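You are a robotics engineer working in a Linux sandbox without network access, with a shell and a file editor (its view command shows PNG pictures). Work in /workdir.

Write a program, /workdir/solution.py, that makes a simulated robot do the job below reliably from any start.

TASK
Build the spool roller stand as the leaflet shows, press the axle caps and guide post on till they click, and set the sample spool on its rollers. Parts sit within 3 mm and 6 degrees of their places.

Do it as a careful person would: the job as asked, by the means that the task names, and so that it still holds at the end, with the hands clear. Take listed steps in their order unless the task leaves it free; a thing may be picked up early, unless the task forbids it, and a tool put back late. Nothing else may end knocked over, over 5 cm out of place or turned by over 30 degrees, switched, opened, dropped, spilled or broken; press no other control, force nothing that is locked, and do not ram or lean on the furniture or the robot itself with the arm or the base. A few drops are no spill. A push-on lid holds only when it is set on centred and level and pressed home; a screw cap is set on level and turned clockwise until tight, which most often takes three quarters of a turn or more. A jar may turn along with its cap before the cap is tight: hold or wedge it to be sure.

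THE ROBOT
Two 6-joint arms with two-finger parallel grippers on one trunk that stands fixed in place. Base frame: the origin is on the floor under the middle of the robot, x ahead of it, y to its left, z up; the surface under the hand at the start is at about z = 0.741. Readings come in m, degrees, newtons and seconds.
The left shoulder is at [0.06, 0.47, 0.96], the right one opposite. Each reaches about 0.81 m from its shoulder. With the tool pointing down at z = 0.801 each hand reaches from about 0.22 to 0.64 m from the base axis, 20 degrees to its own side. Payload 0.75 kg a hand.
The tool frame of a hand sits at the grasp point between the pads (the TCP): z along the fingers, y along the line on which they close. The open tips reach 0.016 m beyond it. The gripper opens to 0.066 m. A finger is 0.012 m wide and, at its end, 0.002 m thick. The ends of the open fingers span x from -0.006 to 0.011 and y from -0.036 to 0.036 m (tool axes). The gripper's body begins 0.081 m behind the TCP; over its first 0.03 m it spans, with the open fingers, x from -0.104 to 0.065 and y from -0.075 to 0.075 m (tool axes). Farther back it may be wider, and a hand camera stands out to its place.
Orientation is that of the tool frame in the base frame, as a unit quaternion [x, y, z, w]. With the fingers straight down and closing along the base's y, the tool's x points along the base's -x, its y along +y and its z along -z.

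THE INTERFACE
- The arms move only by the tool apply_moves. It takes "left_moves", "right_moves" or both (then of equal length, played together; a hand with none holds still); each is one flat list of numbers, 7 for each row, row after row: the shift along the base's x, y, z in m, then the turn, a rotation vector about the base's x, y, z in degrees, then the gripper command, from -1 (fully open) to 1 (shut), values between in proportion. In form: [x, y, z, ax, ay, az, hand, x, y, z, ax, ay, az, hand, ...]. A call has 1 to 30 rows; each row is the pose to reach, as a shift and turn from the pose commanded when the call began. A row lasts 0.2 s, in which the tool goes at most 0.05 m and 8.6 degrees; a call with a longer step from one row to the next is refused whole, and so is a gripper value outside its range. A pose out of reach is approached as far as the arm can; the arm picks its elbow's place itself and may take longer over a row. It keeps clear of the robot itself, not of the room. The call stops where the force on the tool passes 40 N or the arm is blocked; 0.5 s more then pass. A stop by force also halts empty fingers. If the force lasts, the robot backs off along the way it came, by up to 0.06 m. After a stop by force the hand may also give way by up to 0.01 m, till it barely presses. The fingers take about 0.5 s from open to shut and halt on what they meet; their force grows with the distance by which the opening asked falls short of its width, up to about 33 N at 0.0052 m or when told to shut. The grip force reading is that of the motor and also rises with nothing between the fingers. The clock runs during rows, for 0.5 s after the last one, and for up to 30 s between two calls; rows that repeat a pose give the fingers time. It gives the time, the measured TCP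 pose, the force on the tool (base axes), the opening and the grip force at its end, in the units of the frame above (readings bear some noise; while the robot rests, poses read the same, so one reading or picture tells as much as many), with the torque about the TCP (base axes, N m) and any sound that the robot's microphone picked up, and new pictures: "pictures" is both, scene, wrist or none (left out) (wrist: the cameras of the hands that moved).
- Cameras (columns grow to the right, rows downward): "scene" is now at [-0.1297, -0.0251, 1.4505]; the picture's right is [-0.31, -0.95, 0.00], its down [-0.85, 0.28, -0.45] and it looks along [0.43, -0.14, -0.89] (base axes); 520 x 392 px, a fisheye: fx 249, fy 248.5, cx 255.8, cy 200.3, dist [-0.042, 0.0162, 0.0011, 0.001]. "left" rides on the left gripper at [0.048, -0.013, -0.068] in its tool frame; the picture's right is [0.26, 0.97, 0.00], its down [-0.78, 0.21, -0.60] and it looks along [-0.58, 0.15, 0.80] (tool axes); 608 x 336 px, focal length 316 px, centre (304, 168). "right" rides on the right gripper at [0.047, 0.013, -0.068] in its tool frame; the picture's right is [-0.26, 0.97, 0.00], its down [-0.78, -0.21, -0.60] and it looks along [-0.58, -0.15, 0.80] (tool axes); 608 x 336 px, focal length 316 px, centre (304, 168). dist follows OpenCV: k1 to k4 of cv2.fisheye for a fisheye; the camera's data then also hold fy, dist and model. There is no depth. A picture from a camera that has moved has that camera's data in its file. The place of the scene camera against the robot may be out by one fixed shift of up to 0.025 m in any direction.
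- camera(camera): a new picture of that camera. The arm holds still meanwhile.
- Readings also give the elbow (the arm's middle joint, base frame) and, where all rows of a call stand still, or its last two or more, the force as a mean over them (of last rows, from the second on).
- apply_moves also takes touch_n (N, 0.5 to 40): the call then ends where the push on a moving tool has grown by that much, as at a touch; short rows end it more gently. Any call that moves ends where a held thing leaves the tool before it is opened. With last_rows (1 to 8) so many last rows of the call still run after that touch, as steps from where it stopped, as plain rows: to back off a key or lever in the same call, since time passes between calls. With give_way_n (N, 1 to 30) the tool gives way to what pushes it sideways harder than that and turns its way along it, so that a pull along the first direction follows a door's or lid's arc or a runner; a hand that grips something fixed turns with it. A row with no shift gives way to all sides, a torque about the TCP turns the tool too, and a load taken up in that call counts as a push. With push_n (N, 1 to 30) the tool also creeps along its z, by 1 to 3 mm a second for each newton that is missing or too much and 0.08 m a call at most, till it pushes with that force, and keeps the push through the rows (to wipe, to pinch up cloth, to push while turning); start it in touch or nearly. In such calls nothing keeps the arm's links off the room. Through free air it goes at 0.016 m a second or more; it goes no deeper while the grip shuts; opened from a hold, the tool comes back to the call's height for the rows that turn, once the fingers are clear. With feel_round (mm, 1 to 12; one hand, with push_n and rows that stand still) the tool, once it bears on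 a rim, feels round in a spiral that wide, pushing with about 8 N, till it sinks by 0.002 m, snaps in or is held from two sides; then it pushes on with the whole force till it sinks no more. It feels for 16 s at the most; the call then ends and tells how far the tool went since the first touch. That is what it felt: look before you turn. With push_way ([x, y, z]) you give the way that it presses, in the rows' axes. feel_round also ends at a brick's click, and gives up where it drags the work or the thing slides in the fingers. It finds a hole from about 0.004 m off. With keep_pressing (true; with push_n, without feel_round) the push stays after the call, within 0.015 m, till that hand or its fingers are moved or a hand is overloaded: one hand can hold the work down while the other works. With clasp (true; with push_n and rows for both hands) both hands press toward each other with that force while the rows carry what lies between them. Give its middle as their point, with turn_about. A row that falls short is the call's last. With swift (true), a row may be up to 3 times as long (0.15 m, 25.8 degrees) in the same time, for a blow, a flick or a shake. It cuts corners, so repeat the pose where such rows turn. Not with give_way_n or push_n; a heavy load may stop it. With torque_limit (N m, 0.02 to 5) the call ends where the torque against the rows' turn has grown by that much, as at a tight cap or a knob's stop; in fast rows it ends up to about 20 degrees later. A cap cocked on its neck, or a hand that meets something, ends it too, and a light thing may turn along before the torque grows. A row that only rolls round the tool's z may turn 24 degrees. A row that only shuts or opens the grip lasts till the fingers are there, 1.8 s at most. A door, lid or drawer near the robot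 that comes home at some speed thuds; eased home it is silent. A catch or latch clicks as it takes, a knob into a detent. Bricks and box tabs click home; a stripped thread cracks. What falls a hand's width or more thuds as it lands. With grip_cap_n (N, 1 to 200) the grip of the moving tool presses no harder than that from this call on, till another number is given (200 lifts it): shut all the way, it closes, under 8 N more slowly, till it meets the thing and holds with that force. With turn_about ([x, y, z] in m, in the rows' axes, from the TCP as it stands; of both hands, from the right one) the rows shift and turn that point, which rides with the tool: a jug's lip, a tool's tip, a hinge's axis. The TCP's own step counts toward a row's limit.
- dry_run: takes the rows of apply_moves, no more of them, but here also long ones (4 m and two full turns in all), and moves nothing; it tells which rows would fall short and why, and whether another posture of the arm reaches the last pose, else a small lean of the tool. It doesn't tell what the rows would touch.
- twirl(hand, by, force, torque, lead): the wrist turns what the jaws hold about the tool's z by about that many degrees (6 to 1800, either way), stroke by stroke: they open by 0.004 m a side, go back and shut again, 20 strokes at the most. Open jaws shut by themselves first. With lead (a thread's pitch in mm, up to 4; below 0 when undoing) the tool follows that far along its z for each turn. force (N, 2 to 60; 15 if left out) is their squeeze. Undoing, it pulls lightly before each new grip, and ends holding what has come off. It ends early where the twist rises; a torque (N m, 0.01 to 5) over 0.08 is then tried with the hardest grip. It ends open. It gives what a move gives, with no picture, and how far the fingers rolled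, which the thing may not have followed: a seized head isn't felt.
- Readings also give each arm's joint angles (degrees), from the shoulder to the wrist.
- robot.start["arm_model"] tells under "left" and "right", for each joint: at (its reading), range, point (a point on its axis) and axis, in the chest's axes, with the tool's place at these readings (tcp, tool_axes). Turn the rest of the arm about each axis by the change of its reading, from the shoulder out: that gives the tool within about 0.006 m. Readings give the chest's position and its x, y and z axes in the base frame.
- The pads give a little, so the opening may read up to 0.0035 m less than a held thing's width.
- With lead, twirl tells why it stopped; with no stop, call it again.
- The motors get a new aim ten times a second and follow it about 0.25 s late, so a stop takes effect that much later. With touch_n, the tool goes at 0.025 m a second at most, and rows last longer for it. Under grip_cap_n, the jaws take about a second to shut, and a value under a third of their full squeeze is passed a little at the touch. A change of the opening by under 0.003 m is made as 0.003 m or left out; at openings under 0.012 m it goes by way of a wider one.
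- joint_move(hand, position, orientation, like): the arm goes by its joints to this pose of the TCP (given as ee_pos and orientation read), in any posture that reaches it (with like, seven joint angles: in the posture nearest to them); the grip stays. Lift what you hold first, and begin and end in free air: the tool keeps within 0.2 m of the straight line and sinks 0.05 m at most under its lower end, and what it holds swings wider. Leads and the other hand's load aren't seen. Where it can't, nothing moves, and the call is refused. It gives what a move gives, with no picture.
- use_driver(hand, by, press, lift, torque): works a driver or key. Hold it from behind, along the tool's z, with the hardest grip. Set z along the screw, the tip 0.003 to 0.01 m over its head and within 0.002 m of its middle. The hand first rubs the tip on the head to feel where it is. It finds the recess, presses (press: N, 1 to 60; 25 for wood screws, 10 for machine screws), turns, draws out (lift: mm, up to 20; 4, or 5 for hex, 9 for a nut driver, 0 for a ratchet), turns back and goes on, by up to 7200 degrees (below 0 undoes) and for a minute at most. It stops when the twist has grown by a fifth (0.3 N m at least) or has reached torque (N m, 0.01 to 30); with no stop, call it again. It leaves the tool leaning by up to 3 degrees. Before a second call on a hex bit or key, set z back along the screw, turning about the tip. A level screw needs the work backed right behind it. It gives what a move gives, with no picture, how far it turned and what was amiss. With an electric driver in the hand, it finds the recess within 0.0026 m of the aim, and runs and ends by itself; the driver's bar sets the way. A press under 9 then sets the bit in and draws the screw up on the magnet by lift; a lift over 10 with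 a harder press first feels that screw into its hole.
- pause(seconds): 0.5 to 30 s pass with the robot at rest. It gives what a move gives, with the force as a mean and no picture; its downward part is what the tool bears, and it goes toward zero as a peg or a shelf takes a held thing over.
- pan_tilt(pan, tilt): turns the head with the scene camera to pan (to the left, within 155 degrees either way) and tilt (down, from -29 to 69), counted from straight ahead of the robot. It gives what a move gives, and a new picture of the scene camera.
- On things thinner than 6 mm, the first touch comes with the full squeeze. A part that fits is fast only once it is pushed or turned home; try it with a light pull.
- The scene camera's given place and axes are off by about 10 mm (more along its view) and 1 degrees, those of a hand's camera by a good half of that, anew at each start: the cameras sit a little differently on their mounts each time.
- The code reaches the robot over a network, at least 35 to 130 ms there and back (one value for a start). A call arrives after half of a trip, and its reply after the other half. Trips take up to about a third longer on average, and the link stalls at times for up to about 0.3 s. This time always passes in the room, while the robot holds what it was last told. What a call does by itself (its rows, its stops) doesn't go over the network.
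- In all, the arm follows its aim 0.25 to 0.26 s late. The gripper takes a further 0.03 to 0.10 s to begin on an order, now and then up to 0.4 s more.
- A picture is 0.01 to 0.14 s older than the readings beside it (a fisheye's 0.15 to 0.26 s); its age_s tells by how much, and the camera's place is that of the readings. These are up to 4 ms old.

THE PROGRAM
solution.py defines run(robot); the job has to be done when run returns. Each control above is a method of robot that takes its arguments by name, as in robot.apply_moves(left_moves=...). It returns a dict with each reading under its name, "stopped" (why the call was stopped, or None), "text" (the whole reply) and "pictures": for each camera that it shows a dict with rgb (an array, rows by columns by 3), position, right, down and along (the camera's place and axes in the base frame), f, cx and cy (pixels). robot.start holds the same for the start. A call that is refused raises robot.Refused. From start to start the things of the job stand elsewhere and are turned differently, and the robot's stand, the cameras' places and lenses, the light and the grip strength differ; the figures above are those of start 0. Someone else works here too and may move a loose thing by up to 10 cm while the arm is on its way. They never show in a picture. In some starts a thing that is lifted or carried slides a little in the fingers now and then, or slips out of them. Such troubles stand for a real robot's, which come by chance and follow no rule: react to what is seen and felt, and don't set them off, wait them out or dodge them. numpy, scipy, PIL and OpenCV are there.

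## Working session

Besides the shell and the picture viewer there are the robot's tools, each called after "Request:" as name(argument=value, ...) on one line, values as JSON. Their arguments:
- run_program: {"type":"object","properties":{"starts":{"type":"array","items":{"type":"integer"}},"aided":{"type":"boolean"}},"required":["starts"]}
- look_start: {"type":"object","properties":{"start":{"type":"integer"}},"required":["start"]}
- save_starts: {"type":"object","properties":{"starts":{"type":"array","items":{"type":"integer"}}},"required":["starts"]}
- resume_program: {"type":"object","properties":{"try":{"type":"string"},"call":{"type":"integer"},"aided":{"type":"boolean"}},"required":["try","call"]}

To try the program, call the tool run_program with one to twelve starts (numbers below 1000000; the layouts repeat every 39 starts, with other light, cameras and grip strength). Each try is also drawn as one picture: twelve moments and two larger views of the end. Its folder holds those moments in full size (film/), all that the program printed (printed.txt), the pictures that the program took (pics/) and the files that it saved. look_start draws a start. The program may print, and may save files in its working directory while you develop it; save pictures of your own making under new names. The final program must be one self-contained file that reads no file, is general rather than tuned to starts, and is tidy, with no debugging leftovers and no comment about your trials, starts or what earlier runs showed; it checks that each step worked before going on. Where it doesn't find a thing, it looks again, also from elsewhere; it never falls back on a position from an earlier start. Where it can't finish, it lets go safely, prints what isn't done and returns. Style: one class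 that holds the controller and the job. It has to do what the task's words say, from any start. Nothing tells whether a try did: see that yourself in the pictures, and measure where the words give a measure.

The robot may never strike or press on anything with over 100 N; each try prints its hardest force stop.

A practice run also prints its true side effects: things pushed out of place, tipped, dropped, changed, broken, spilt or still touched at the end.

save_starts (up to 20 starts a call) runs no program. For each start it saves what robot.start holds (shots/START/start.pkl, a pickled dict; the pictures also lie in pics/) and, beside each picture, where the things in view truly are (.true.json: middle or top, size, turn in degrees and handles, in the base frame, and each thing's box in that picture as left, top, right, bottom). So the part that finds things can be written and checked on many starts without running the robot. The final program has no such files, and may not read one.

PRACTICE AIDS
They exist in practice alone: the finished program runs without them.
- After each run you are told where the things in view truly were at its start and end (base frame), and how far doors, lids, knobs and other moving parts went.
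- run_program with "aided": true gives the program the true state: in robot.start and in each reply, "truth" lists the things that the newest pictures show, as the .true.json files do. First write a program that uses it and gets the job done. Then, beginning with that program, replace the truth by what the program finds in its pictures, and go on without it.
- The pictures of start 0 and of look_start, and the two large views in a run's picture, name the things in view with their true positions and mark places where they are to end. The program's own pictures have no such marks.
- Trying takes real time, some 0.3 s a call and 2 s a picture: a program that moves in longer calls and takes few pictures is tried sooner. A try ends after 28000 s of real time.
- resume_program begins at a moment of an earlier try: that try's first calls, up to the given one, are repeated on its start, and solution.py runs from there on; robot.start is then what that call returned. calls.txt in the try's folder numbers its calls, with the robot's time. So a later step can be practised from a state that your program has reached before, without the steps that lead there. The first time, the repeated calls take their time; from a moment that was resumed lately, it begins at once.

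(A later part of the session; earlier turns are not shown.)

View /workdir/v/a.png

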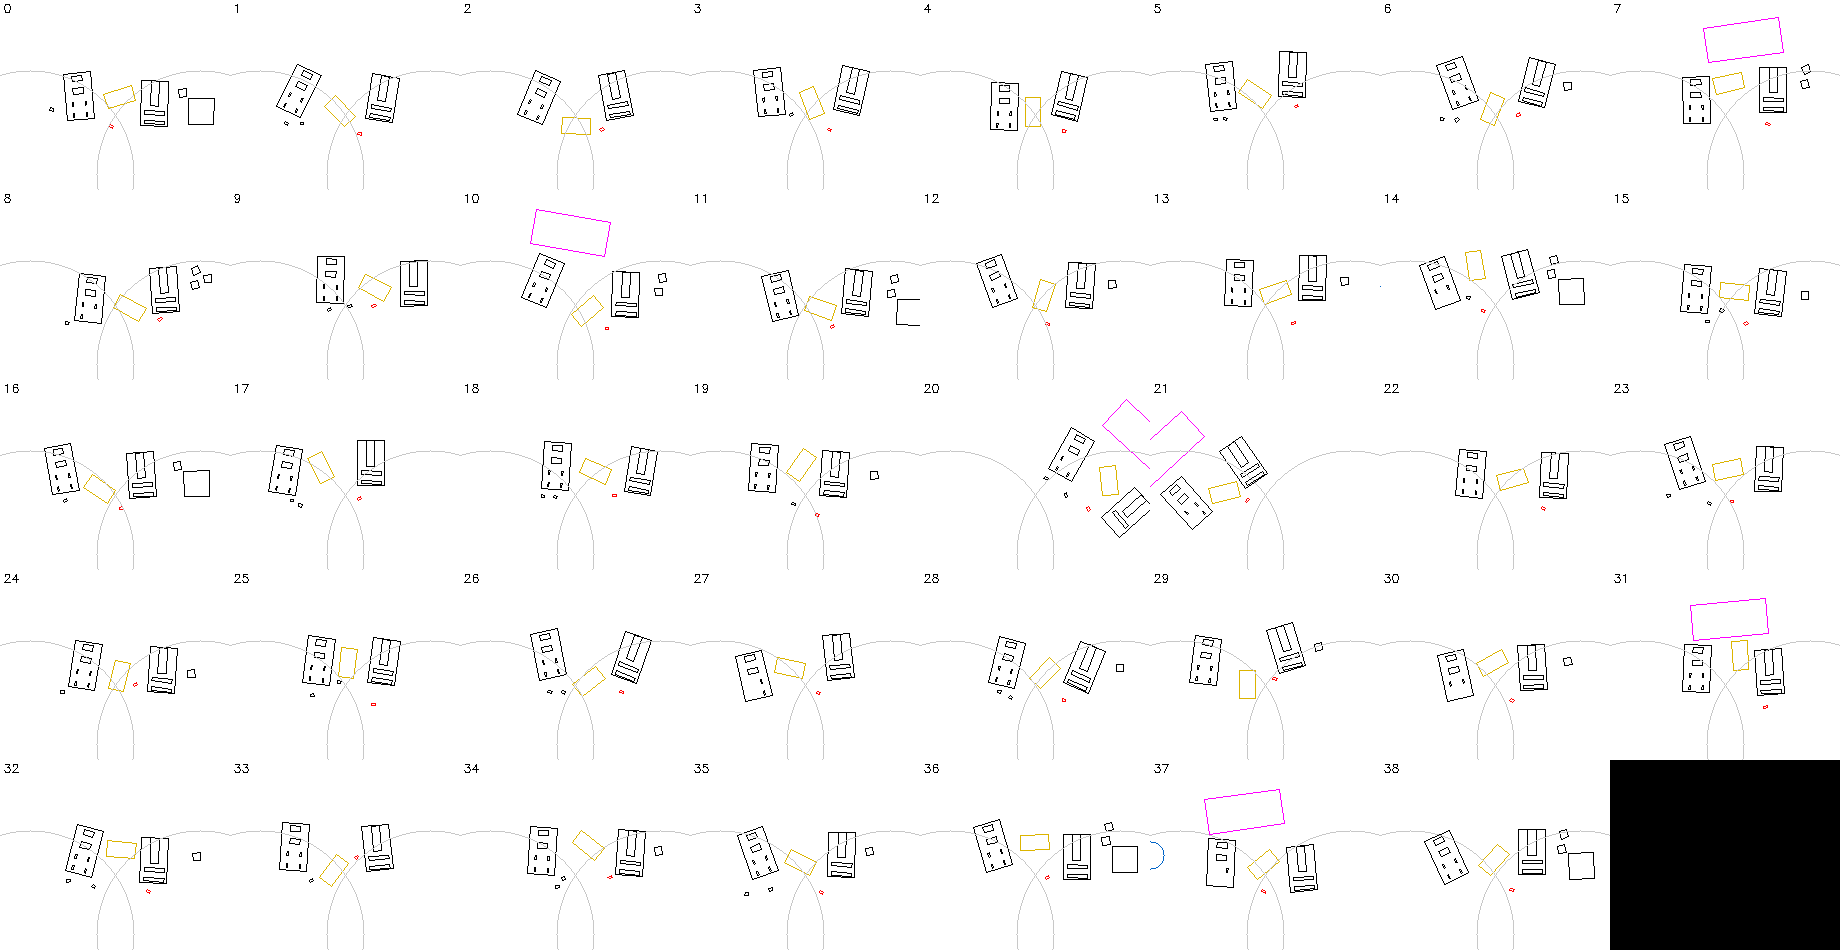

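```bash
cd /workdir && python3 - <<'E'
s=open('src/20_arm.py').read()
s=s.replace('''JOINT_HIGH = np.radians([120, 66, 165, 130, 122, 168])
''','''JOINT_HIGH = np.radians([120, 66, 165, 130, 122, 168])
STIFFNESS = np.array([1.25, 4.7, 3.8, 1.2, 1.85, 0.25]) / DEG
FRICTION = np.radians([0.3, 0.62, 0.5, 0.1, 0.08, 0.3])
''')
s=s.replace('''def jacobian(side, q):
    frames = chain(side, q)
    axes = np.einsum('jab,jb->ja', frames[:6, :3, :3], AXES)
    return np.hstack([np.cross(axes, frames[6, :3, 3] - frames[:6, :3, 3]), axes]).T
''','''def jacobian(side, q, point):
    """The shift and turn that each joint gives to a point that rides with the tool."""
    frames = chain(side, q)[:6]
    axes = np.einsum('jab,jb->ja', frames[:, :3, :3], AXES)
    return np.hstack([np.cross(axes, point - frames[:, :3, 3]), axes]).T


def sag(side, q):
    """How far the arm's own weight bends each joint."""
    frames = chain(side, q)
    limbs = [unit(frames[2, :3, 3] - frames[1, :3, 3]), frames[2, :3, 2], frames[6, :3, 2]]
    moments = [[0, 16, 0, 0, 0, 0], [0, 7.5, 7.5, 0, 0, 0], [0, 0.65, 0.65, 0.65, 0.65, 0]]
    return (np.cross(limbs, -Z) @ jacobian(side, q, 0)[3:] * moments).sum(0) / STIFFNESS
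''')
s=s.replace("np.vstack([jacobian(side, q) * weight","np.vstack([jacobian(side, q, tool[:3, 3]) * weight")
s=s.replace('''    forearm = Rotation.from_euler('ZY', np.stack([waist, shoulder + elbow], -1).reshape(-1, 2))
    R = forearm.inv().as_matrix().reshape(T.shape[:-2] + (3, 3)) @ T[..., :3, :3]
''','''    pitch = shoulder + elbow
    forearm = np.stack([np.cos(waist) * np.sin(pitch), np.sin(waist) * np.sin(pitch), np.cos(pitch)], -1)
    hinge = np.stack([-np.sin(waist), np.cos(waist), 0 * waist], -1)
    R = np.stack([np.cross(hinge, forearm), hinge, forearm], -2) @ T[..., :3, :3]
''')
s=s.replace('''def leeway(q):
    """How far the joints are from the nearest end of their working range; negative beyond it."""
    return np.minimum(q - JOINT_LOW, JOINT_HIGH - q).min(-1)
''','''def strain(side, T):
    """How awkward tool poses are: stretched, leaning or near a joint's end. Infinite out of reach."""
    q = inverse(side, T)
    leeway = np.minimum(q - JOINT_LOW, JOINT_HIGH - q).min(-1)
    cramps = [(70 * DEG - q[..., 2]) / (28 * DEG), 1.5 - q[..., 4] / (20 * DEG), 1.5 - leeway / (8 * DEG)]
    cost = (np.maximum(cramps, 0) ** 2).sum(0) + 0.05 * (q[..., 3] ** 2 + q[..., 5] ** 2) + 2 * (1 + T[..., 2, 2])
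    return np.where(leeway > 0, cost, np.inf)
''')
open('src/20_arm.py','w').write(s)
s=open('src/10_head.py').read()
s=s.replace("from itertools import product\n","from functools import cache\nfrom itertools import product\n")
s=s.replace('''def unit(v):''','''def frame(origin, z, y):
    """The pose with this z axis whose y axis lies nearest to the given one."""
    x = unit(np.cross(y, z))
    return np.vstack([np.c_[x, np.cross(unit(z), x), unit(z), origin], [0, 0, 0, 1]])


def turns(axis, count):
    """So many evenly spaced turns about an axis."""
    return np.array([pose(turn=axis * 2 * np.pi * k / count) for k in range(count)])


def unit(v):''')
open('src/10_head.py','w').write(s)
s=open('src/30_solids.py').read()
s=s.replace('''def make_shape(''','''def cylinder(radius, low, high, far_radius=None, corners=24):
    """A cylinder or cone along x."""
    return prism(0, low, high, polygon(radius, corners), polygon(far_radius or radius, corners))


def make_shape(''')
s=s.replace('''    shape.radius = norm(shape.corners, axis=1).max()
''','''    shape.radius, shape.low, shape.high = norm(shape.corners, axis=1).max(), shape.corners.min(0), shape.corners.max(0)
''')
s=s.replace('''def cast(''','''def touches(shape, points, margin):
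    """Whether any of the points comes within a margin of a shape."""
    near = points[((points > shape.low - margin) & (points < shape.high + margin)).all(1)]
    return len(near) > 0 and distance(shape, near).min() < margin


def collide(shape, T, other, U, margin):
    """Whether two shapes at their poses come within a margin of each other."""
    sides = (shape, other, inv(T) @ U), (other, shape, inv(U) @ T)
    for a, b, relative in sides:
        corners = apply(relative, b.corners)
        if (corners.min(0) > a.high + margin).any() or (corners.max(0) < a.low - margin).any():
            return False
    return any(touches(a, apply(relative, b.points), margin) for a, b, relative in sides)


def cast(''')
open('src/30_solids.py','w').write(s)
E
cat > src/40_parts.py <<'E'
# ---------------------------------------------------------------- the hand and the kit

FINGERTIPS = np.array([3.7, 0, 16]) * MM


def finger_solids(opening):
    tip = prism(2, -36, 16, rectangle(-19.97, 19.07, 5.14, 24.61), rectangle(-1.26, 8.73, 0, 1.56))
    root = prism(1, 5.1, 27, [(19, -36), (30, -51), (33, -60), (30, -70), (-31, -70), (-20, -36)])
    return [[(solid + Y * opening / 2) * [1, side, 1] for side in (1, -1)] for solid in (tip, root)]


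@cache
def finger_shape(opening):
    """The fingers as the hand's camera sees them, at an opening in millimetres."""
    tips, roots = finger_solids(opening)
    return make_shape(1.5, black=tips, unseen=roots)


@cache
def hand_shapes(opening):
    """The fingers and, with room to spare, the camera, rail, bracket and wrist."""
    body = [box(30, 70, -28, 28, -110, -60), box(-35, 35, -81, 81, -135, -66), box(-108, 0, -30, 30, -130, -77),
            prism(2, -240, -110, polygon(48, 8))]
    return [make_shape(3, black=sum(finger_solids(opening), [])), make_shape(8, black=body)]


def vee(thickness, length, height, mouth, bottom):
    """A V block across x; the first, second and fourth measures are halves."""
    return [prism(0, -thickness, thickness, [(0, 3), (s * length, 3), (s * length, height), (s * mouth, height),
                                             (0, bottom)]) for s in (1, -1)]


def pocket():
    """A V block between two notched and chamfered walls."""
    wall = np.array([(3.92, 3), (6.83, 3), (6.83, 25), (5.25, 25), (3.92, 21.16)])
    return (vee(3.92, 16.16, 21.66, 13.25, 8) + [box(s * 3.92, s * 6.83, -5.57, 5.57, 3, 17.67) for s in (1, -1)]
            + [prism(1, e * 5.57, e * 16.16, wall * [s, 1]) for e, s in product((1, -1), repeat=2)])


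def socket():
    wall = np.array([(6.25, 3), (9.43, 3), (9.43, 17.69), (7.33, 17.69), (6.25, 16.19)])
    return [prism(axis, -9.43, 9.43, wall * [s, 1]) - Y * 67.05 for axis, s in product((0, 1), (1, -1))]


def pairs(solids, x, ys, z=0):
    """Copies of solids on both sides of the middle, in rows."""
    return [solid + [s * x, y, z] for solid, s, y in product(solids, (1, -1), ys)]


def at(x=0, y=0, z=0, turn=(0, 0, 0)):
    """A pose in millimetres and degrees."""
    return pose(np.array([x, y, z]) * MM, np.radians(turn))


def pinches(point, closing, width, leans, beyond=0, cost=0, spare=9, ways=(1, -1)):
    """Grips from above that close on a point, lean about the closing line and reach beyond the point."""
    grips = []
    for lean, way in product(leans, ways):
        along = apply(pose(turn=closing * lean * DEG), -Z)
        tool = frame((point + along * beyond) * MM, along, way * closing) @ pose(-FINGERTIPS)
        grips.append(Record(tool=tool, width=width * MM, opening=round(width + spare), cost=cost))
    return grips


def make_kind(name, colour, shape, rests, grips=(), alike=turns(X, 1), freedom=None, weight=0.2, holds=()):
    """A kind of thing: how it looks, rests on a table and is gripped, which turns leave it alike or are free."""
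    return Record(name=name, colour=colour, shape=shape, rests=rests, grips=grips, alike=alike,
                  freedom=alike if freedom is None else freedom, weight=weight, holds=holds)


ROUND = turns(X, 48)
BEARING = make_kind(
    'bearing', 'blue', make_shape(1, steel=[cylinder(10.9, -3.4, 3.4)], blue=[cylinder(9.4, -3.5, 3.5)]),
    rests=[at(z=3.5, turn=Y * 90), at(z=11)], alike=ROUND,
    grips=[grip for beyond, cost in ((-5, 0), (-6, 0.3), (-7, 1))
           for grip in pinches((0, 0, 0), X, 7, [0], beyond, cost, ways=[1])])
ROLLER = make_kind(
    'roller', 'purple', make_shape(1.5, purple=[cylinder(11.86, -25.15, 25.15), cylinder(14.72, 25.15, 27.77),
                                                cylinder(14.72, -27.77, -25.15)]),
    rests=[at(z=15), at(z=28, turn=Y * 90)], alike=ROUND,
    grips=pinches((0, 0, 0), Y, 24, range(-50, 51, 10), 5, ways=[1]))
for two_ended in BEARING, ROLLER:
    two_ended.alike = two_ended.freedom = np.vstack([ROUND, ROUND @ at(turn=Z * 180)])
AXLE = make_kind(
    'axle', 'orange', make_shape(1.5, orange=[cylinder(9.7, 42, 56, corners=6)],
                                 steel=[cylinder(3.7, -52, 42, corners=16), cylinder(1.6, -55.5, -52, 3.7, 16)]),
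    rests=[at(z=6.5, turn=Y * -2.8)], alike=turns(X, 6), freedom=ROUND, weight=0.4,
    grips=pinches((50, 0, 0), Y, 19.5, range(0, 41, 5), 4, ways=[1]))
CAP = make_kind(
    'axle cap', 'black', make_shape(1, black=[cylinder(9.85, -6.16, 6.16, corners=6)]
                                    + [cylinder(9.85, s * 6.16, s * 6.95, 8.9, 6) for s in (1, -1)]),
    rests=[at(z=8.5), at(z=7, turn=Y * 90)], alike=turns(X, 6), freedom=ROUND,
    grips=pinches((-1.5, 0, 0), -Y, 19.5, [35, 40, 45], 3, ways=[1]))
POST = make_kind(
    'guide post', 'orange', make_shape(1, orange=[box(-6, 6, -6, 6, -32.6, 23.4),
                                                  prism(1, -6.01, 6.01, polygon(9.9)) + Z * 23.4]),
    rests=[at(z=33.5), at(z=6, turn=X * 90), at(z=8.3, turn=Y * 86)], alike=turns(Z, 2),
    grips=pinches((0, 0, 8), Y, 12, range(-50, 51, 10), spare=14))
SPOOL = make_kind(
    'spool', 'green', make_shape(4, black=[cylinder(70, s * 21, s * 22.5, corners=48) for s in (1, -1)],
                                 green=[cylinder(61, -21, 21, corners=48)]),
    rests=[at(z=70)], alike=ROUND, weight=2.5, grips=pinches((0, 0, 0), X, 45, [0], -38, spare=20))
BASE = make_kind(
    'base', 'yellow', make_shape(2, yellow=[box(-42.6, 42.6, -79.6, 79.6, 2.26, 4.68)] + socket() + pairs(
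        pocket(), 35.95, (-20, 60)) + pairs(vee(3.06, 13.96, 16.73, 10.92, 5.6), 17.05, (-20, 60))),
    rests=[at()], weight=0.8,
    grips=[grip for point, closing, width, cost in (
        ((0, -67, 11), X, 19, 0.6), ((0, -67, 11), Y, 19, 0.3), ((36, -20, 12), X, 14, 0), ((-36, -20, 12), X, 14, 0),
        ((36, -20, 13), Y, 32, 0), ((-36, -20, 13), Y, 32, 0), ((36, 60, 12), X, 14, 0.5), ((-36, 60, 12), X, 14, 0.5),
        ((36, 60, 13), Y, 32, 0.3), ((-36, 60, 13), Y, 32, 0.3))
        for grip in pinches(point, closing, width, range(-48, 49, 12), cost=cost, spare=8)])
BEARING_RACK = make_kind(
    'bearing rack', 'purple', make_shape(2.5, grey=[box(-75.3, 75.3, -130.2, 130.2, 1, 3)] + pairs(
        pocket(), 36, (-105, -40), -4) + pairs(vee(3.06, 13.96, 16.73, 10.92, 5.6), 17.05, (30, 100), -1.1)),
    rests=[at()], holds=[(BEARING, at(x, y, 20)) for y in (-105, -40) for x in (36, -36)]
    + [(ROLLER, at(0, y, 22)) for y in (30, 100)])
AXLE_RACK = make_kind(
    'axle rack', 'green', make_shape(2.5, grey=[box(-75.5, 75.5, -125.2, 125.2, 1, 3)]
                                     + pairs(vee(3, 9, 19.1, 6, 12.8), 30, (-108, -55))),
    rests=[at()], holds=[(AXLE, at(3, y, 18)) for y in (-108, -55)] + [(SPOOL, at(0, 53.3, 74))])
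LEAFLET = make_shape(20, unseen=[prism(0, -450, 450, [(0, 0), (250, 0), (250, 280), (180, 280)])])

# The leaflet's steps: a part's seat on the base, the way out of it, and how far out the part is free.
STEPS = [Record(kind=kind, seat=seat, way=way, depth=depth * MM) for kind, seats, way, depth in (
    (BEARING, [at(x, y, 24) for y in (60, -20) for x in (36, -36)], Z, 14),
    (ROLLER, [at(0, y, 23) for y in (60, -20)], Z, 20),
    (AXLE, [at(1, y, 24) for y in (60, -20)], X, 101),
    (CAP, [at(-51, y, 24) for y in (60, -20)], -X, 14),
    (POST, [at(0, -67, 38.5)], Z, 15),
    (SPOOL, [at(0, 20, 96)], Z, 10)) for seat in seats]


E
cat > src/60_plan.py <<'E'
# ---------------------------------------------------------------- planning

BACK_OFF = pose(-Z * 45 * MM)
LIFT = pose(Z * 32 * MM)
RUN_UP = 14 * MM


def is_clear(side, tool, opening, obstacles, table, margin=0.5 * MM, loads=()):
    """Whether hand, forearm and loads keep a margin from the table and from (shape, pose) obstacles."""
    bodies = [(shape, tool) for shape in hand_shapes(opening)] + [(shape, tool @ T) for shape, T in loads]
    if min(apply(T, shape.corners)[:, 2].min() for shape, T in bodies) < table + margin:
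        return False
    forearm = np.linspace(*chain(side, inverse(side, tool))[2:4, :3, 3], 12)
    return not any(touches(other, apply(inv(U), forearm), 45 * MM)
                   or any(collide(shape, T, other, U, margin) for shape, T in bodies) for other, U in obstacles)


def make_station(T, symmetries, way_out, obstacles, seat=()):
    """A place where a thing is gripped or let go. The seat's bodies may touch the thing, but not the hand."""
    return Record(pose=T, symmetries=symmetries, way_out=way_out, obstacles=list(obstacles), seat=list(seat))


def serves(side, kind, grip, T, station, table):
    """Whether the hand gets to and from a thing at pose T, both empty and with the thing."""
    tool, bodies = T @ grip.tool, station.obstacles + station.seat
    shifts = [pose(station.way_out * share) for share in (1, 0.6, 0.3)]
    return (all(is_clear(side, U, grip.opening, bodies + [(kind.shape, T)], table) for U in (tool, tool @ BACK_OFF))
            and all(is_clear(side, shift @ tool, grip.opening, bodies, table) for shift in shifts)
            and is_clear(side, shifts[0] @ tool, grip.opening, station.obstacles, table, 4 * MM,
                         [(kind.shape, inv(grip.tool))]))


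def choose_grip(sides, kind, stations, table, limit=np.inf, checked=True):
    """The least awkward hand and grip that serve all stations, with the thing's pose at each; or None."""
    tools = np.array([grip.tool for grip in kind.grips])[:, None]
    costs = []
    for station in stations:
        T = station.pose @ station.symmetries @ tools
        upright = T[..., 2, 2] < -0.5
        costs.append(np.full((len(sides),) + upright.shape, np.inf))
        way = np.array([T[upright], T[upright] @ BACK_OFF, pose(station.way_out) @ T[upright]])
        costs[-1][:, upright] = [strain(side, way).max(0) for side in sides]
    passed = set()
    while True:
        totals = sum(cost.min(2) for cost in costs) + [grip.cost for grip in kind.grips]
        hand, grip = np.unravel_index(totals.argmin(), totals.shape)
        if totals[hand, grip] >= limit:
            return None
        poses = []
        for number, (station, cost) in enumerate(zip(stations, costs)):
            choice = hand, grip, cost[hand, grip].argmin()
            poses.append(station.pose @ station.symmetries[choice[2]])
            if checked and (number, choice) not in passed and not serves(
                    sides[hand], kind, kind.grips[grip], poses[-1], station, table):
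                cost[choice] = np.inf
                break
            passed.add((number, choice))
        else:
            return Record(cost=totals[hand, grip], side=sides[hand], grip=kind.grips[grip], poses=poses)


E
cat > tools/feas.py <<'E'
exec(open('/workdir/tools/dev.py').read())
sys.path.insert(0,'/workdir/tools'); from lay import things as truth
def layout(s):
    tr=truth(s); rng=np.random.default_rng(s); out=[]; z=[t for t in tr if t['name']=='roller stand base'][0]['foot_top_z'][0]
    for t in tr:
        k={'roller stand base':BASE,'bearing rack':BEARING_RACK,'axle rack':AXLE_RACK,'filament guide post':POST,'black axle cap':CAP}.get(t['name'])
        if k is None: continue
        T=pose([*t['centre'][:2],z],Z*(t['yaw']+180*(k is CAP))*DEG)@k.rests[0]
        out.append(Record(name=len(out),kind=k,pose=T,on=None)); p=out[-1]
        for kk,L in k.holds: out.append(Record(name=len(out),kind=kk,pose=T@L,on=p))
    br,ar=[[t for t in out if t.kind is k][0] for k in (BEARING_RACK,AXLE_RACK)]
    u=ar.pose[:3,3]-br.pose[:3,3]
    while sum(t.kind is CAP for t in out)<2:
        p=apply(br.pose,[rng.uniform(-.13,.13),rng.uniform(-.22,-.15),0]); T=pose(p,Z*(np.arctan2(u[1],u[0])+rng.uniform(-.6,.6)))@CAP.rests[0]
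        if not any(collide(CAP.shape,T,t.kind.shape,t.pose,.03) for t in out): out.append(Record(name=len(out),kind=CAP,pose=T,on=None))
    return out,z
if __name__=='__main__':
  for s in range(39):
    th,z=layout(s); t0=time.time(); o=f'{s:2d}'; left=list(th)
    for k in (BASE,BEARING,ROLLER,AXLE,CAP,POST,SPOOL):
        o+=' |'
        for t in [t for t in th if t.kind is k]:
            left.remove(t); p=choose_grip(HANDS,k,[make_station(t.pose,k.alike,LIFT[:3,3],[(x.kind.shape,x.pose) for x in left])],z)
            o+=' ----' if p is None else f' {p.side[0]}{p.cost:.1f}'
    print(o,f'{time.time()-t0:.1f}s')
E
python3 tools/feas.py
```

```text
 0 | r0.1 | l0.0 l0.0 l0.0 l0.0 | l0.1 l0.2 | r0.2 r0.2 | l0.4 l0.4 | r0.0 | r0.0 0.1s
 1 | l0.0 | l0.0 l0.0 l0.0 l0.0 | l0.1 l0.3 | r0.3 r0.2 | l0.4 l0.5 | r0.0 | r0.1 0.1s
 2 | r0.0 | l0.0 l0.0 l0.0 l0.0 | l0.1 l0.2 | r0.2 r0.2 | l0.5 l0.4 | r0.1 | r0.1 0.1s
 3 | r0.2 | l0.0 l0.0 l0.0 l0.0 | l0.1 l0.2 | r0.2 r0.2 | ---- l0.6 | r0.0 | r0.1 0.1s
 4 | l0.1 | l0.0 l0.0 l0.0 l0.0 | l0.0 l0.1 | r0.3 r0.3 | ---- l0.5 | r0.0 | r0.1 0.1s
 5 | l0.1 | l0.0 l0.0 l0.0 l0.0 | l0.1 l0.3 | r0.2 r0.3 | l0.5 l0.4 | r0.1 | r0.7 0.1s
 6 | r0.1 | l0.1 l0.0 l0.2 l0.0 | l0.1 l0.3 | r0.3 r0.2 | l0.4 ---- | r0.1 | r0.3 0.1s
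 7 | r0.5 | l0.0 l0.0 l0.0 l0.0 | l0.1 l0.2 | r0.2 r0.2 | ---- ---- | r0.0 | r0.1 0.1s
 8 | r0.0 | l0.0 l0.0 l0.0 l0.0 | l0.0 l0.1 | r0.2 r0.2 | l0.5 l0.5 | r0.1 | r0.0 0.1s
 9 | r0.0 | l0.1 l0.0 l0.3 l0.1 | l0.3 l1.4 | r0.1 r0.1 | ---- l2.3 | r0.1 | r0.0 0.1s
10 | r0.0 | l0.0 l0.0 l0.0 l0.0 | l0.2 l0.5 | r0.2 r0.2 | l1.6 l0.4 | r0.0 | r0.0 0.1s
11 | r0.0 | l0.1 l0.1 l0.1 l0.0 | l0.0 l0.1 | r0.2 r0.2 | ---- l1.2 | r0.1 | r0.0 0.1s
12 | r0.0 | l0.1 l0.0 l0.1 l0.0 | l0.1 l0.2 | r0.2 r0.2 | l0.4 ---- | r0.0 | r0.0 0.1s
13 | r0.1 | l0.0 l0.0 l0.0 l0.0 | l0.1 l0.4 | r0.2 r0.2 | ---- ---- | r0.0 | r0.1 0.1s
14 | l0.6 | l0.0 l0.0 l0.0 l0.0 | l0.0 l0.1 | r0.2 r0.2 | l0.5 l0.9 | l0.0 | r0.4 0.1s
15 | r0.2 | l0.0 l0.0 l0.0 l0.0 | l0.1 l0.2 | r0.2 r0.2 | l0.7 ---- | r0.1 | r0.0 0.1s
16 | l0.0 | l0.0 l0.0 l0.0 l0.0 | l0.1 l0.2 | r0.2 r0.2 | l1.3 l0.6 | r0.0 | r0.2 0.1s
17 | l0.1 | l0.0 l0.0 l0.0 l0.0 | l0.1 l0.2 | r0.2 r0.2 | l0.5 l0.4 | r0.1 | r0.5 0.1s
18 | r0.1 | l0.1 l0.0 l0.2 l0.1 | l0.3 l1.7 | r0.2 r0.2 | l0.5 l0.5 | r0.0 | r0.0 0.1s
19 | l0.7 | l0.0 l0.0 l0.0 l0.0 | l0.1 l0.3 | r0.2 r0.2 | l0.5 l0.5 | r0.0 | r0.2 0.1s
20 | r0.0 | r0.1 r0.9 r0.2 r2.2 | r0.3 r1.2 | ---- r2.6 | ---- ---- | r0.0 | r0.0 0.0s
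21 | l0.0 | l0.1 l0.1 l0.1 l0.0 | l0.0 l0.0 | ---- ---- | ---- ---- | l0.0 | l2.7 0.0s
22 | r0.0 | l0.0 l0.0 l0.0 l0.0 | l0.2 l0.4 | r0.2 r0.2 | l0.4 ---- | r0.0 | r0.0 0.1s
23 | r0.3 | l0.0 l0.0 l0.1 l0.0 | l0.1 l0.3 | r0.2 r0.2 | l0.5 l0.5 | r0.0 | r0.1 0.1s
24 | r0.1 | l0.0 l0.0 l0.0 l0.0 | l0.1 l0.3 | r0.2 r0.2 | l0.5 l0.5 | r0.1 | r0.0 0.1s
25 | r0.5 | l0.0 l0.0 l0.0 l0.0 | l0.2 l0.5 | r0.2 r0.2 | l0.6 l0.5 | r0.0 | r0.1 0.1s
26 | r0.0 | l0.1 l0.0 l0.3 l0.1 | l0.2 l0.8 | r0.2 r0.2 | l0.5 l0.5 | r0.0 | r0.1 0.1s
27 | l0.0 | l0.0 l0.0 l0.0 l0.0 | l0.0 l0.1 | r0.2 r0.2 | l0.5 l1.4 | r0.0 | r0.2 0.1s
28 | r0.0 | l0.0 l0.0 l0.0 l0.0 | l0.1 l0.4 | r0.3 r0.3 | l0.5 l0.4 | r0.0 | r0.0 0.1s
29 | l0.0 | l0.0 l0.0 l0.0 l0.0 | l0.1 l0.2 | r0.2 r1.0 | l0.4 l0.4 | r0.0 | r0.6 0.1s
30 | l0.2 | l0.1 l0.0 l0.0 l0.0 | l0.0 l0.1 | r0.2 r0.2 | l0.5 ---- | r0.0 | r0.1 0.1s
31 | r0.4 | l0.0 l0.0 l0.0 l0.0 | l0.1 l0.2 | r0.2 r0.2 | l3.1 l0.4 | r0.0 | r0.0 0.1s
32 | r0.5 | l0.0 l0.0 l0.0 l0.0 | l0.1 l0.4 | r0.2 r0.2 | l0.5 ---- | r0.0 | r0.0 0.1s
33 | l0.0 | l0.0 l0.0 l0.0 l0.0 | l0.1 l0.3 | r0.2 r0.2 | l2.9 l0.6 | l0.9 | r0.2 0.1s
34 | r0.2 | l0.0 l0.0 l0.0 l0.0 | l0.1 l0.4 | r0.2 r0.2 | l2.9 l0.7 | r0.1 | r0.0 0.1s
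35 | l0.1 | l0.0 l0.0 l0.0 l0.0 | l0.0 l0.1 | r0.2 r0.2 | l0.4 l0.7 | r0.0 | r0.1 0.1s
36 | r0.8 | l0.0 l0.0 l0.1 l0.0 | l0.1 l0.3 | r0.2 r0.2 | l0.6 l0.5 | r0.1 | r0.0 0.1s
37 | l0.1 | l0.0 l0.0 l0.0 l0.0 | l0.1 l0.1 | r0.2 r0.2 | l0.4 l0.5 | r0.0 | r0.0 0.1s
38 | r0.2 | l0.1 l0.1 l0.0 l0.0 | l0.0 l0.0 | r0.2 r0.2 | l2.4 ---- | r0.0 | r0.1 0.1s
```

```bash
cd /workdir && python3 - <<'E'
s=open('src/40_parts.py').read()
s=s.replace("box(30, 70, -28, 28, -110, -60)","box(30, 67, -27, 27, -110, -63)")
s=s.replace("pinches((50, 0, 0), Y, 19.5, range(0, 41, 5), 4, ways=[1])","pinches((50, 0, 0), Y, 19.5, range(-30, 46, 5), 4)")
s=s.replace("pinches((-1.5, 0, 0), -Y, 19.5, [35, 40, 45], 3, ways=[1])","pinches((-1.5, 0, 0), Y, 19.5, range(-45, 46, 10), 3)")
s=s.replace("rests=[at(z=8.5), at(z=7, turn=Y * 90)]","rests=[at(z=8.5), at(z=7, turn=Y * 90), at(z=7, turn=Y * -90)]")
open('src/40_parts.py','w').write(s)
E
cat > src/60_plan.py <<'E'
# ---------------------------------------------------------------- planning

BACK_OFF = pose(-Z * 45 * MM)
LIFT = Z * 32 * MM
RUN_UP = 8 * MM


def hand_bodies(tool, opening):
    return [(shape, tool) for shape in hand_shapes(opening)]


def is_clear(side, tool, opening, obstacles, table, margin=0.5 * MM, loads=()):
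    """Whether hand, forearm and loads keep a margin from the table and from (shape, pose) obstacles."""
    bodies = hand_bodies(tool, opening) + [(shape, tool @ T) for shape, T in loads]
    if min(apply(T, shape.corners)[:, 2].min() for shape, T in bodies) < table + margin:
        return False
    forearm = np.linspace(*chain(side, inverse(side, tool))[2:4, :3, 3], 12)
    return not any(any(collide(shape, T, other, U, margin) for shape, T in bodies)
                   or touches(other, apply(inv(U), forearm), 45 * MM) for other, U in obstacles)


def make_station(kind, poses, way_out, table, obstacles, seat=()):
    """A place where a thing is gripped or let go in any of these poses, with the strain of each hand and grip.

    The bodies of the seat may touch the thing, but not the hand.
    """
    tools = poses @ np.array([grip.tool for grip in kind.grips])[:, None]
    upright = tools[..., 2, 2] < -0.5
    way = np.array([tools[upright], tools[upright] @ BACK_OFF, pose(way_out) @ tools[upright]])
    costs = np.full((2,) + upright.shape, np.inf)
    costs[:, upright] = [strain(side, way).max(0) for side in HANDS]
    return Record(kind=kind, poses=poses, way_out=way_out, table=table, obstacles=obstacles, seat=list(seat),
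                  costs=costs, checked=np.zeros(costs.shape, bool))


def serves(side, grip, T, station):
    """Whether the hand gets to and from a thing at pose T, both empty and with the thing."""
    tool, shape, bodies = T @ grip.tool, station.kind.shape, station.seat + station.obstacles
    carried = [pose(station.way_out * share) @ tool for share in (1, 0.5)]
    return (is_clear(side, carried[0], grip.opening, station.obstacles, station.table, 4 * MM, [(shape, inv(grip.tool))])
            and all(is_clear(side, U, grip.opening, bodies + [(shape, T)], station.table) for U in (tool, tool @ BACK_OFF))
            and all(is_clear(side, U, grip.opening, bodies, station.table) for U in carried))


def grip_costs(*stations):
    """For each hand and grip, the least cost of serving all stations that is not ruled out yet."""
    return sum(station.costs.min(2) for station in stations) + [grip.cost for grip in stations[0].kind.grips]


def choose_grip(*stations, limit=np.inf):
    """The best hand and grip that serve all stations, with the thing's pose at each; or None."""
    while True:
        costs = grip_costs(*stations)
        hand, number = np.unravel_index(costs.argmin(), costs.shape)
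        plan = Record(cost=costs.min(), side=HANDS[hand], grip=stations[0].kind.grips[number], poses=[])
        if plan.cost >= limit:
            return None
        for station in stations:
            choice = hand, number, station.costs[hand, number].argmin()
            plan.poses.append(station.poses[choice[2]])
            if not (station.checked[choice] or serves(plan.side, plan.grip, plan.poses[-1], station)):
                station.costs[choice] = np.inf
                break
            station.checked[choice] = True
        else:
            return plan


def free_spots(kind, outline, obstacles, table, pitch, yaws):
    """The poses in which a thing stands apart from all obstacles, with its middle inside an outline."""
    def cells(points):
        return np.clip(points[..., :2] / (2 * MM) + 600, 0, 1199).astype(np.int32)

    inside, taken = np.zeros((2, 1200, 1200), np.uint8)
    cv2.fillConvexPoly(inside, cv2.convexHull(cells(outline)), 1)
    for shape, T in obstacles:
        cv2.fillConvexPoly(taken, cv2.convexHull(cells(apply(T, shape.corners))), 1)
    firm, free = ~grown(1 - inside, 12).T, (grown(inside, 20) & ~grown(taken, 5)).T
    middles = np.array([(x, y, table) for x, y in product(np.arange(-1, 1, pitch), repeat=2)])
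    poses = np.array([pose(middle) @ yaws @ kind.rests[0]
                      for middle in middles[firm[tuple(cells(middles).T)]]]).reshape(-1, 4, 4)
    rim = np.array(list(product(*np.linspace(kind.shape.low, kind.shape.high, 7).T)))
    return np.array([T for T in poses if free[tuple(cells(apply(T, rim)).T)].all()])


E
cat > tools/feas2.py <<'E'
__name__='x'; exec(open('/workdir/tools/feas.py').read())
ims=[]
for s in map(int,sys.argv[1:]):
    th,z=layout(s); t0=time.time(); base=[t for t in th if t.kind is BASE][0]; parts=[]
    for st in STEPS: parts.append([t for t in th if t.kind is st.kind and t not in parts][0])
    def obs(i): return [(t.kind.shape,t.pose) for t in th if t is not base and t not in parts[:i+1]]
    picks=[make_station(p.kind,p.pose@p.kind.alike,LIFT,z,obs(i)) for i,p in enumerate(parts)]
    floor=[choose_grip(p) for p in picks]
    def seat(i,B,extra=[],j=None,way=None):
        st=STEPS[i]; j=i if j is None else j
        return make_station(st.kind,B@st.seat@st.kind.freedom,B[:3,:3]@st.way*(st.depth+RUN_UP if way is None else way),z,obs(j)+extra,[(BASE.shape,B)]+[(x.kind.shape,B@x.seat) for x in STEPS[:j] if x is not st])
    outline=np.vstack([apply(t.pose,t.kind.shape.corners) for t in th])
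    S=free_spots(BASE,outline,obs(-1),z,.02,turns(Z,24)); t1=time.time()
    if None in floor: print(s,'unpickable',[i for i,f in enumerate(floor) if f is None]); continue
    order=[8,6,5,11,10,9,7,4,0,1,2,3]; lb=[]
    for B in S:
        m=0
        for i in order:
            m=max(m,grip_costs(picks[i],seat(i,B)).min()-floor[i].cost)
            if m>6: break
        lb.append(m)
    t2=time.time(); best=6;res=None;n=0
    for k in np.argsort(lb):
        if lb[k]>best-.1: break
        B=S[k]; P={}; n+=1
        for i in order:
            extra=[]
            if STEPS[i].kind is CAP:
                st=seat(i-2,B,j=i,way=0); st.costs[0]=np.inf
                st.costs+=np.array([2*(g.tool[0,2]+1) for g in AXLE.grips])[:,None]
                h=choose_grip(st)
                if h is None: break
                extra=hand_bodies(h.poses[0]@h.grip.tool,h.grip.opening); P['h']=h
            st=seat(i,B,extra)
            if extra: st.costs[1]=np.inf
            P[i]=choose_grip(st,picks[i],limit=best+floor[i].cost)
            if P[i] is None: break
        else: best=max(P[i].cost-floor[i].cost for i in order); res=B,P
    lean=lambda p:f"{np.degrees(np.arcsin(p.grip.tool[0,2])):.0f}{'+-'[int(p.grip.tool[0,0]<0)]}"
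    print(s,len(S),(np.array(lb)<6).sum(),n,f'{t1-t0:.0f} {t2-t1:.0f} {time.time()-t2:.0f}s',None if res is None else f"{best:.1f} ({res[0][0,3]:.2f},{res[0][1,3]:.2f},{twist(res[0])[5]/DEG:.0f}) "+' '.join(f'{res[1][i].side[0]}{res[1][i].cost:.1f}' for i in (0,4,5,6,7,8,9,10,11))+' leans '+' '.join(lean(res[1][i]) for i in (6,7,'h',8,9)),flush=True)
E
export OMP_NUM_THREADS=1 OPENBLAS_NUM_THREADS=1; (timeout 570 python3 tools/feas2.py $(seq 0 2 38) > /tmp/f0 2>&1 &  timeout 570 python3 tools/feas2.py $(seq 1 2 38) > /tmp/f1 2>&1; wait); cat /tmp/f0 /tmp/f1 | sort -n
```

```text
0 986 96 5 0 3 1s 0.8 (0.42,0.00,-150) l0.3 l0.5 l0.4 r0.0 r0.2 l0.8 l0.4 l0.2 r0.8 leans 0+ -10+ -20+ 5+ 5+
1 2138 518 1 0 8 0s 0.4 (0.34,0.00,-150) l0.2 l0.4 l0.4 r0.2 r0.2 l0.5 l0.2 r0.3 r0.3 leans -5+ -10+ -45- 15+ 5-
2 1618 538 2 0 7 0s 0.3 (0.34,0.04,-60) l0.3 l0.1 l0.2 r0.4 r0.3 l0.2 l0.1 r0.1 r0.3 leans -10+ -10+ -45- 5- 5-
3 1724 228 7 0 5 0s 0.6 (0.32,-0.02,-165) l0.2 l0.3 l0.4 r0.1 r0.2 l0.6 l0.4 r0.2 r0.4 leans 5+ -10+ -45- 5- 5-
4 550 167 14 0 2 1s 0.6 (0.30,-0.04,-15) l0.1 l0.1 l0.2 r0.5 r0.4 l0.1 l0.6 r0.1 r0.1 leans 0- -10+ -35- 5- -5+
5 1088 35 2 0 2 0s 1.3 (0.44,0.00,-150) l0.5 l1.0 l0.5 r0.1 r0.3 l1.3 l0.4 r0.8 r1.9 leans 0+ -10+ -35+ 5+ 5+
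6 1690 139 1 0 4 0s 0.5 (0.38,0.00,-150) l0.3 l0.5 l0.6 r0.0 r0.2 l0.5 l0.2 r0.5 r0.6 leans 0+ -10+ -45- 5+ 5-
7 1606 297 4 0 5 0s 0.4 (0.34,0.02,-90) l0.4 l0.2 l0.2 r0.1 r0.2 l0.2 l0.2 r0.1 r0.4 leans 0+ -10+ -40- 5- 5-
8 1246 372 1 0 6 0s 0.3 (0.30,0.00,-135) l0.2 l0.2 l0.2 r0.1 r0.2 l0.3 l0.2 r0.2 r0.2 leans 5+ -10+ -45- 5- 5-
9 1202 3 3 0 1 0s None
10 2466 714 3 0 12 1s 0.3 (0.32,0.00,-150) l0.1 l0.4 l0.6 r0.1 r0.2 l0.3 l0.2 r0.3 r0.2 leans 5+ -10+ -45- 5- 5+
11 1308 414 2 0 7 0s 0.4 (0.28,-0.04,-15) l0.1 l0.1 l0.2 r0.4 r0.3 l0.2 l0.3 r0.1 r0.0 leans -5- -5- -40- 5- 15-
12 1816 249 3 0 6 0s 0.4 (0.34,0.02,-90) l0.4 l0.1 l0.2 r0.1 r0.2 l0.1 l0.1 r0.1 r0.4 leans 0+ -10+ -30+ 5- 5-
13 1504 356 1 0 6 0s 0.3 (0.32,0.00,-150) l0.2 l0.4 l0.5 r0.1 r0.2 l0.3 l0.2 r0.3 r0.3 leans 0+ -10+ -45- 5- 5-
14 1308 55 2 0 3 0s 0.8 (0.44,0.04,-165) l0.2 l0.4 l0.2 r0.2 r0.4 l0.8 l0.8 l0.1 r1.1 leans -5+ -10+ -10+ -5+ 5+
15 718 47 1 0 3 0s 1.0 (0.34,-0.06,-135) l1.0 l0.6 l0.4 r0.0 r0.5 l0.8 l0.4 r0.1 r0.2 leans 0+ -10+ -20+ 15+ 15-
16 1558 208 4 0 4 1s 0.5 (0.36,0.08,180) l0.0 l0.1 l0.2 r0.2 r0.4 l0.5 l0.3 l0.1 r0.7 leans -5+ -10+ -40- -5+ 5+
17 2314 225 1 0 6 0s 0.5 (0.38,0.08,165) l0.0 l0.1 l0.2 r0.2 r0.6 l0.5 l0.3 l0.6 r0.9 leans 0+ -10+ -30- -5+ -5+
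18 1686 38 1 0 3 0s 1.2 (0.42,-0.04,-135) l1.1 l1.4 l2.0 r0.2 r0.2 l1.1 l0.6 r0.2 r1.2 leans -5+ -10+ -20+ 5+ 15+
19 844 99 2 0 3 0s 0.6 (0.34,0.00,-105) l0.4 l0.3 l0.4 r0.0 r0.2 l0.4 l0.7 r0.1 r0.6 leans 0+ -10+ -10+ 5- 25+
20 1158 1158 1158 0 8 15s None
21 unpickable [7]
22 2092 325 1 0 10 0s 0.3 (0.34,0.00,-150) l0.2 l0.4 l0.6 r0.1 r0.2 l0.4 l0.2 r0.4 r0.3 leans 5+ -10+ -45- 5+ 5-
23 1718 63 3 0 4 1s 0.8 (0.42,0.00,-150) l0.4 l0.6 l0.6 r0.1 r0.2 l0.8 l0.6 l0.4 r0.9 leans 0+ -10+ -10+ 5+ 15+
24 938 112 1 0 3 0s 0.5 (0.36,0.00,-150) l0.2 l0.4 l0.4 r0.1 r0.2 l0.5 l0.3 r0.4 r0.3 leans 0+ -10+ -45- 5- 5-
25 398 63 6 0 1 0s 0.6 (0.32,-0.04,-15) l0.1 l0.2 l0.6 r0.6 r0.3 l0.1 l0.3 r0.1 r0.1 leans -5- -5- -35- 5- 15-
26 2074 144 1 0 7 0s 0.7 (0.38,-0.02,-120) l0.7 l0.6 l1.1 r0.0 r0.2 l0.3 l0.6 r0.1 r0.8 leans 0+ -10+ -20+ 5- 25+
27 2078 390 28 0 7 3s 0.7 (0.34,0.04,-150) l0.1 l0.2 l0.2 r0.1 r0.2 l0.3 l0.7 r0.7 r0.6 leans 0+ -10+ -45- 5- -15+
28 1490 253 3 0 5 1s 0.5 (0.36,0.00,-150) l0.2 l0.4 l0.6 r0.0 r0.2 l0.5 l0.3 r0.5 r0.3 leans 0+ -10+ -45- 5+ 5+
29 2362 276 5 0 6 1s 0.7 (0.36,0.04,-150) l0.1 l0.3 l0.3 r0.1 r1.1 l0.4 l0.2 r0.8 r1.1 leans 0+ -15+ -45- 5+ 5+
30 1292 346 5 0 6 1s 0.3 (0.34,0.04,-60) l0.4 l0.0 l0.1 r0.4 r0.3 l0.2 l0.0 r0.1 r0.3 leans -10+ -10+ -40- -5- 5-
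31 1384 412 3 0 7 0s 0.4 (0.30,0.00,-30) l0.1 l0.1 l0.3 r0.4 r0.3 l0.1 l0.2 r0.2 r0.1 leans -5- -5- -45- 5- 5-
32 1030 216 2 0 4 0s 0.4 (0.36,0.04,-75) l0.4 l0.2 l0.4 r0.3 r0.2 l0.4 l0.1 r0.1 r0.4 leans -10+ -10+ -45- 5- 5-
33 1782 256 4 0 5 0s 0.7 (0.40,0.00,-150) l0.3 l0.5 l0.4 r0.1 r0.2 l0.7 l0.3 l1.6 r0.7 leans 0+ -10+ -45- 5- 5-
34 1970 130 4 0 7 0s 1.2 (0.38,-0.06,-135) l1.2 l1.2 l0.6 r0.2 r0.2 l1.2 l0.6 r0.1 r0.2 leans -5+ -10+ -25+ 15- 15+
35 2146 475 3 0 8 1s 0.3 (0.34,0.04,-60) l0.4 l0.0 l0.1 r0.4 r0.3 l0.2 l0.0 r0.1 r0.3 leans -10+ -10+ -40- -5- 5-
36 1518 110 1 0 4 0s 0.6 (0.38,0.06,180) l0.1 l0.2 l0.3 r0.1 r0.4 l0.6 l0.3 l0.5 r0.5 leans 0+ -10+ -40- -5+ -5+
37 1172 247 9 0 5 2s 0.6 (0.38,0.00,-150) l0.3 l0.4 l0.2 r0.1 r0.7 l0.5 l0.6 l0.2 r0.4 leans 0+ -10+ -10+ 5+ 15+
38 1708 234 5 0 6 1s 0.4 (0.36,0.04,-75) l0.5 l0.1 l0.1 r0.3 r0.2 l0.1 l0.1 r0.1 r0.5 leans -10+ -10+ -40- 5- 5-
```

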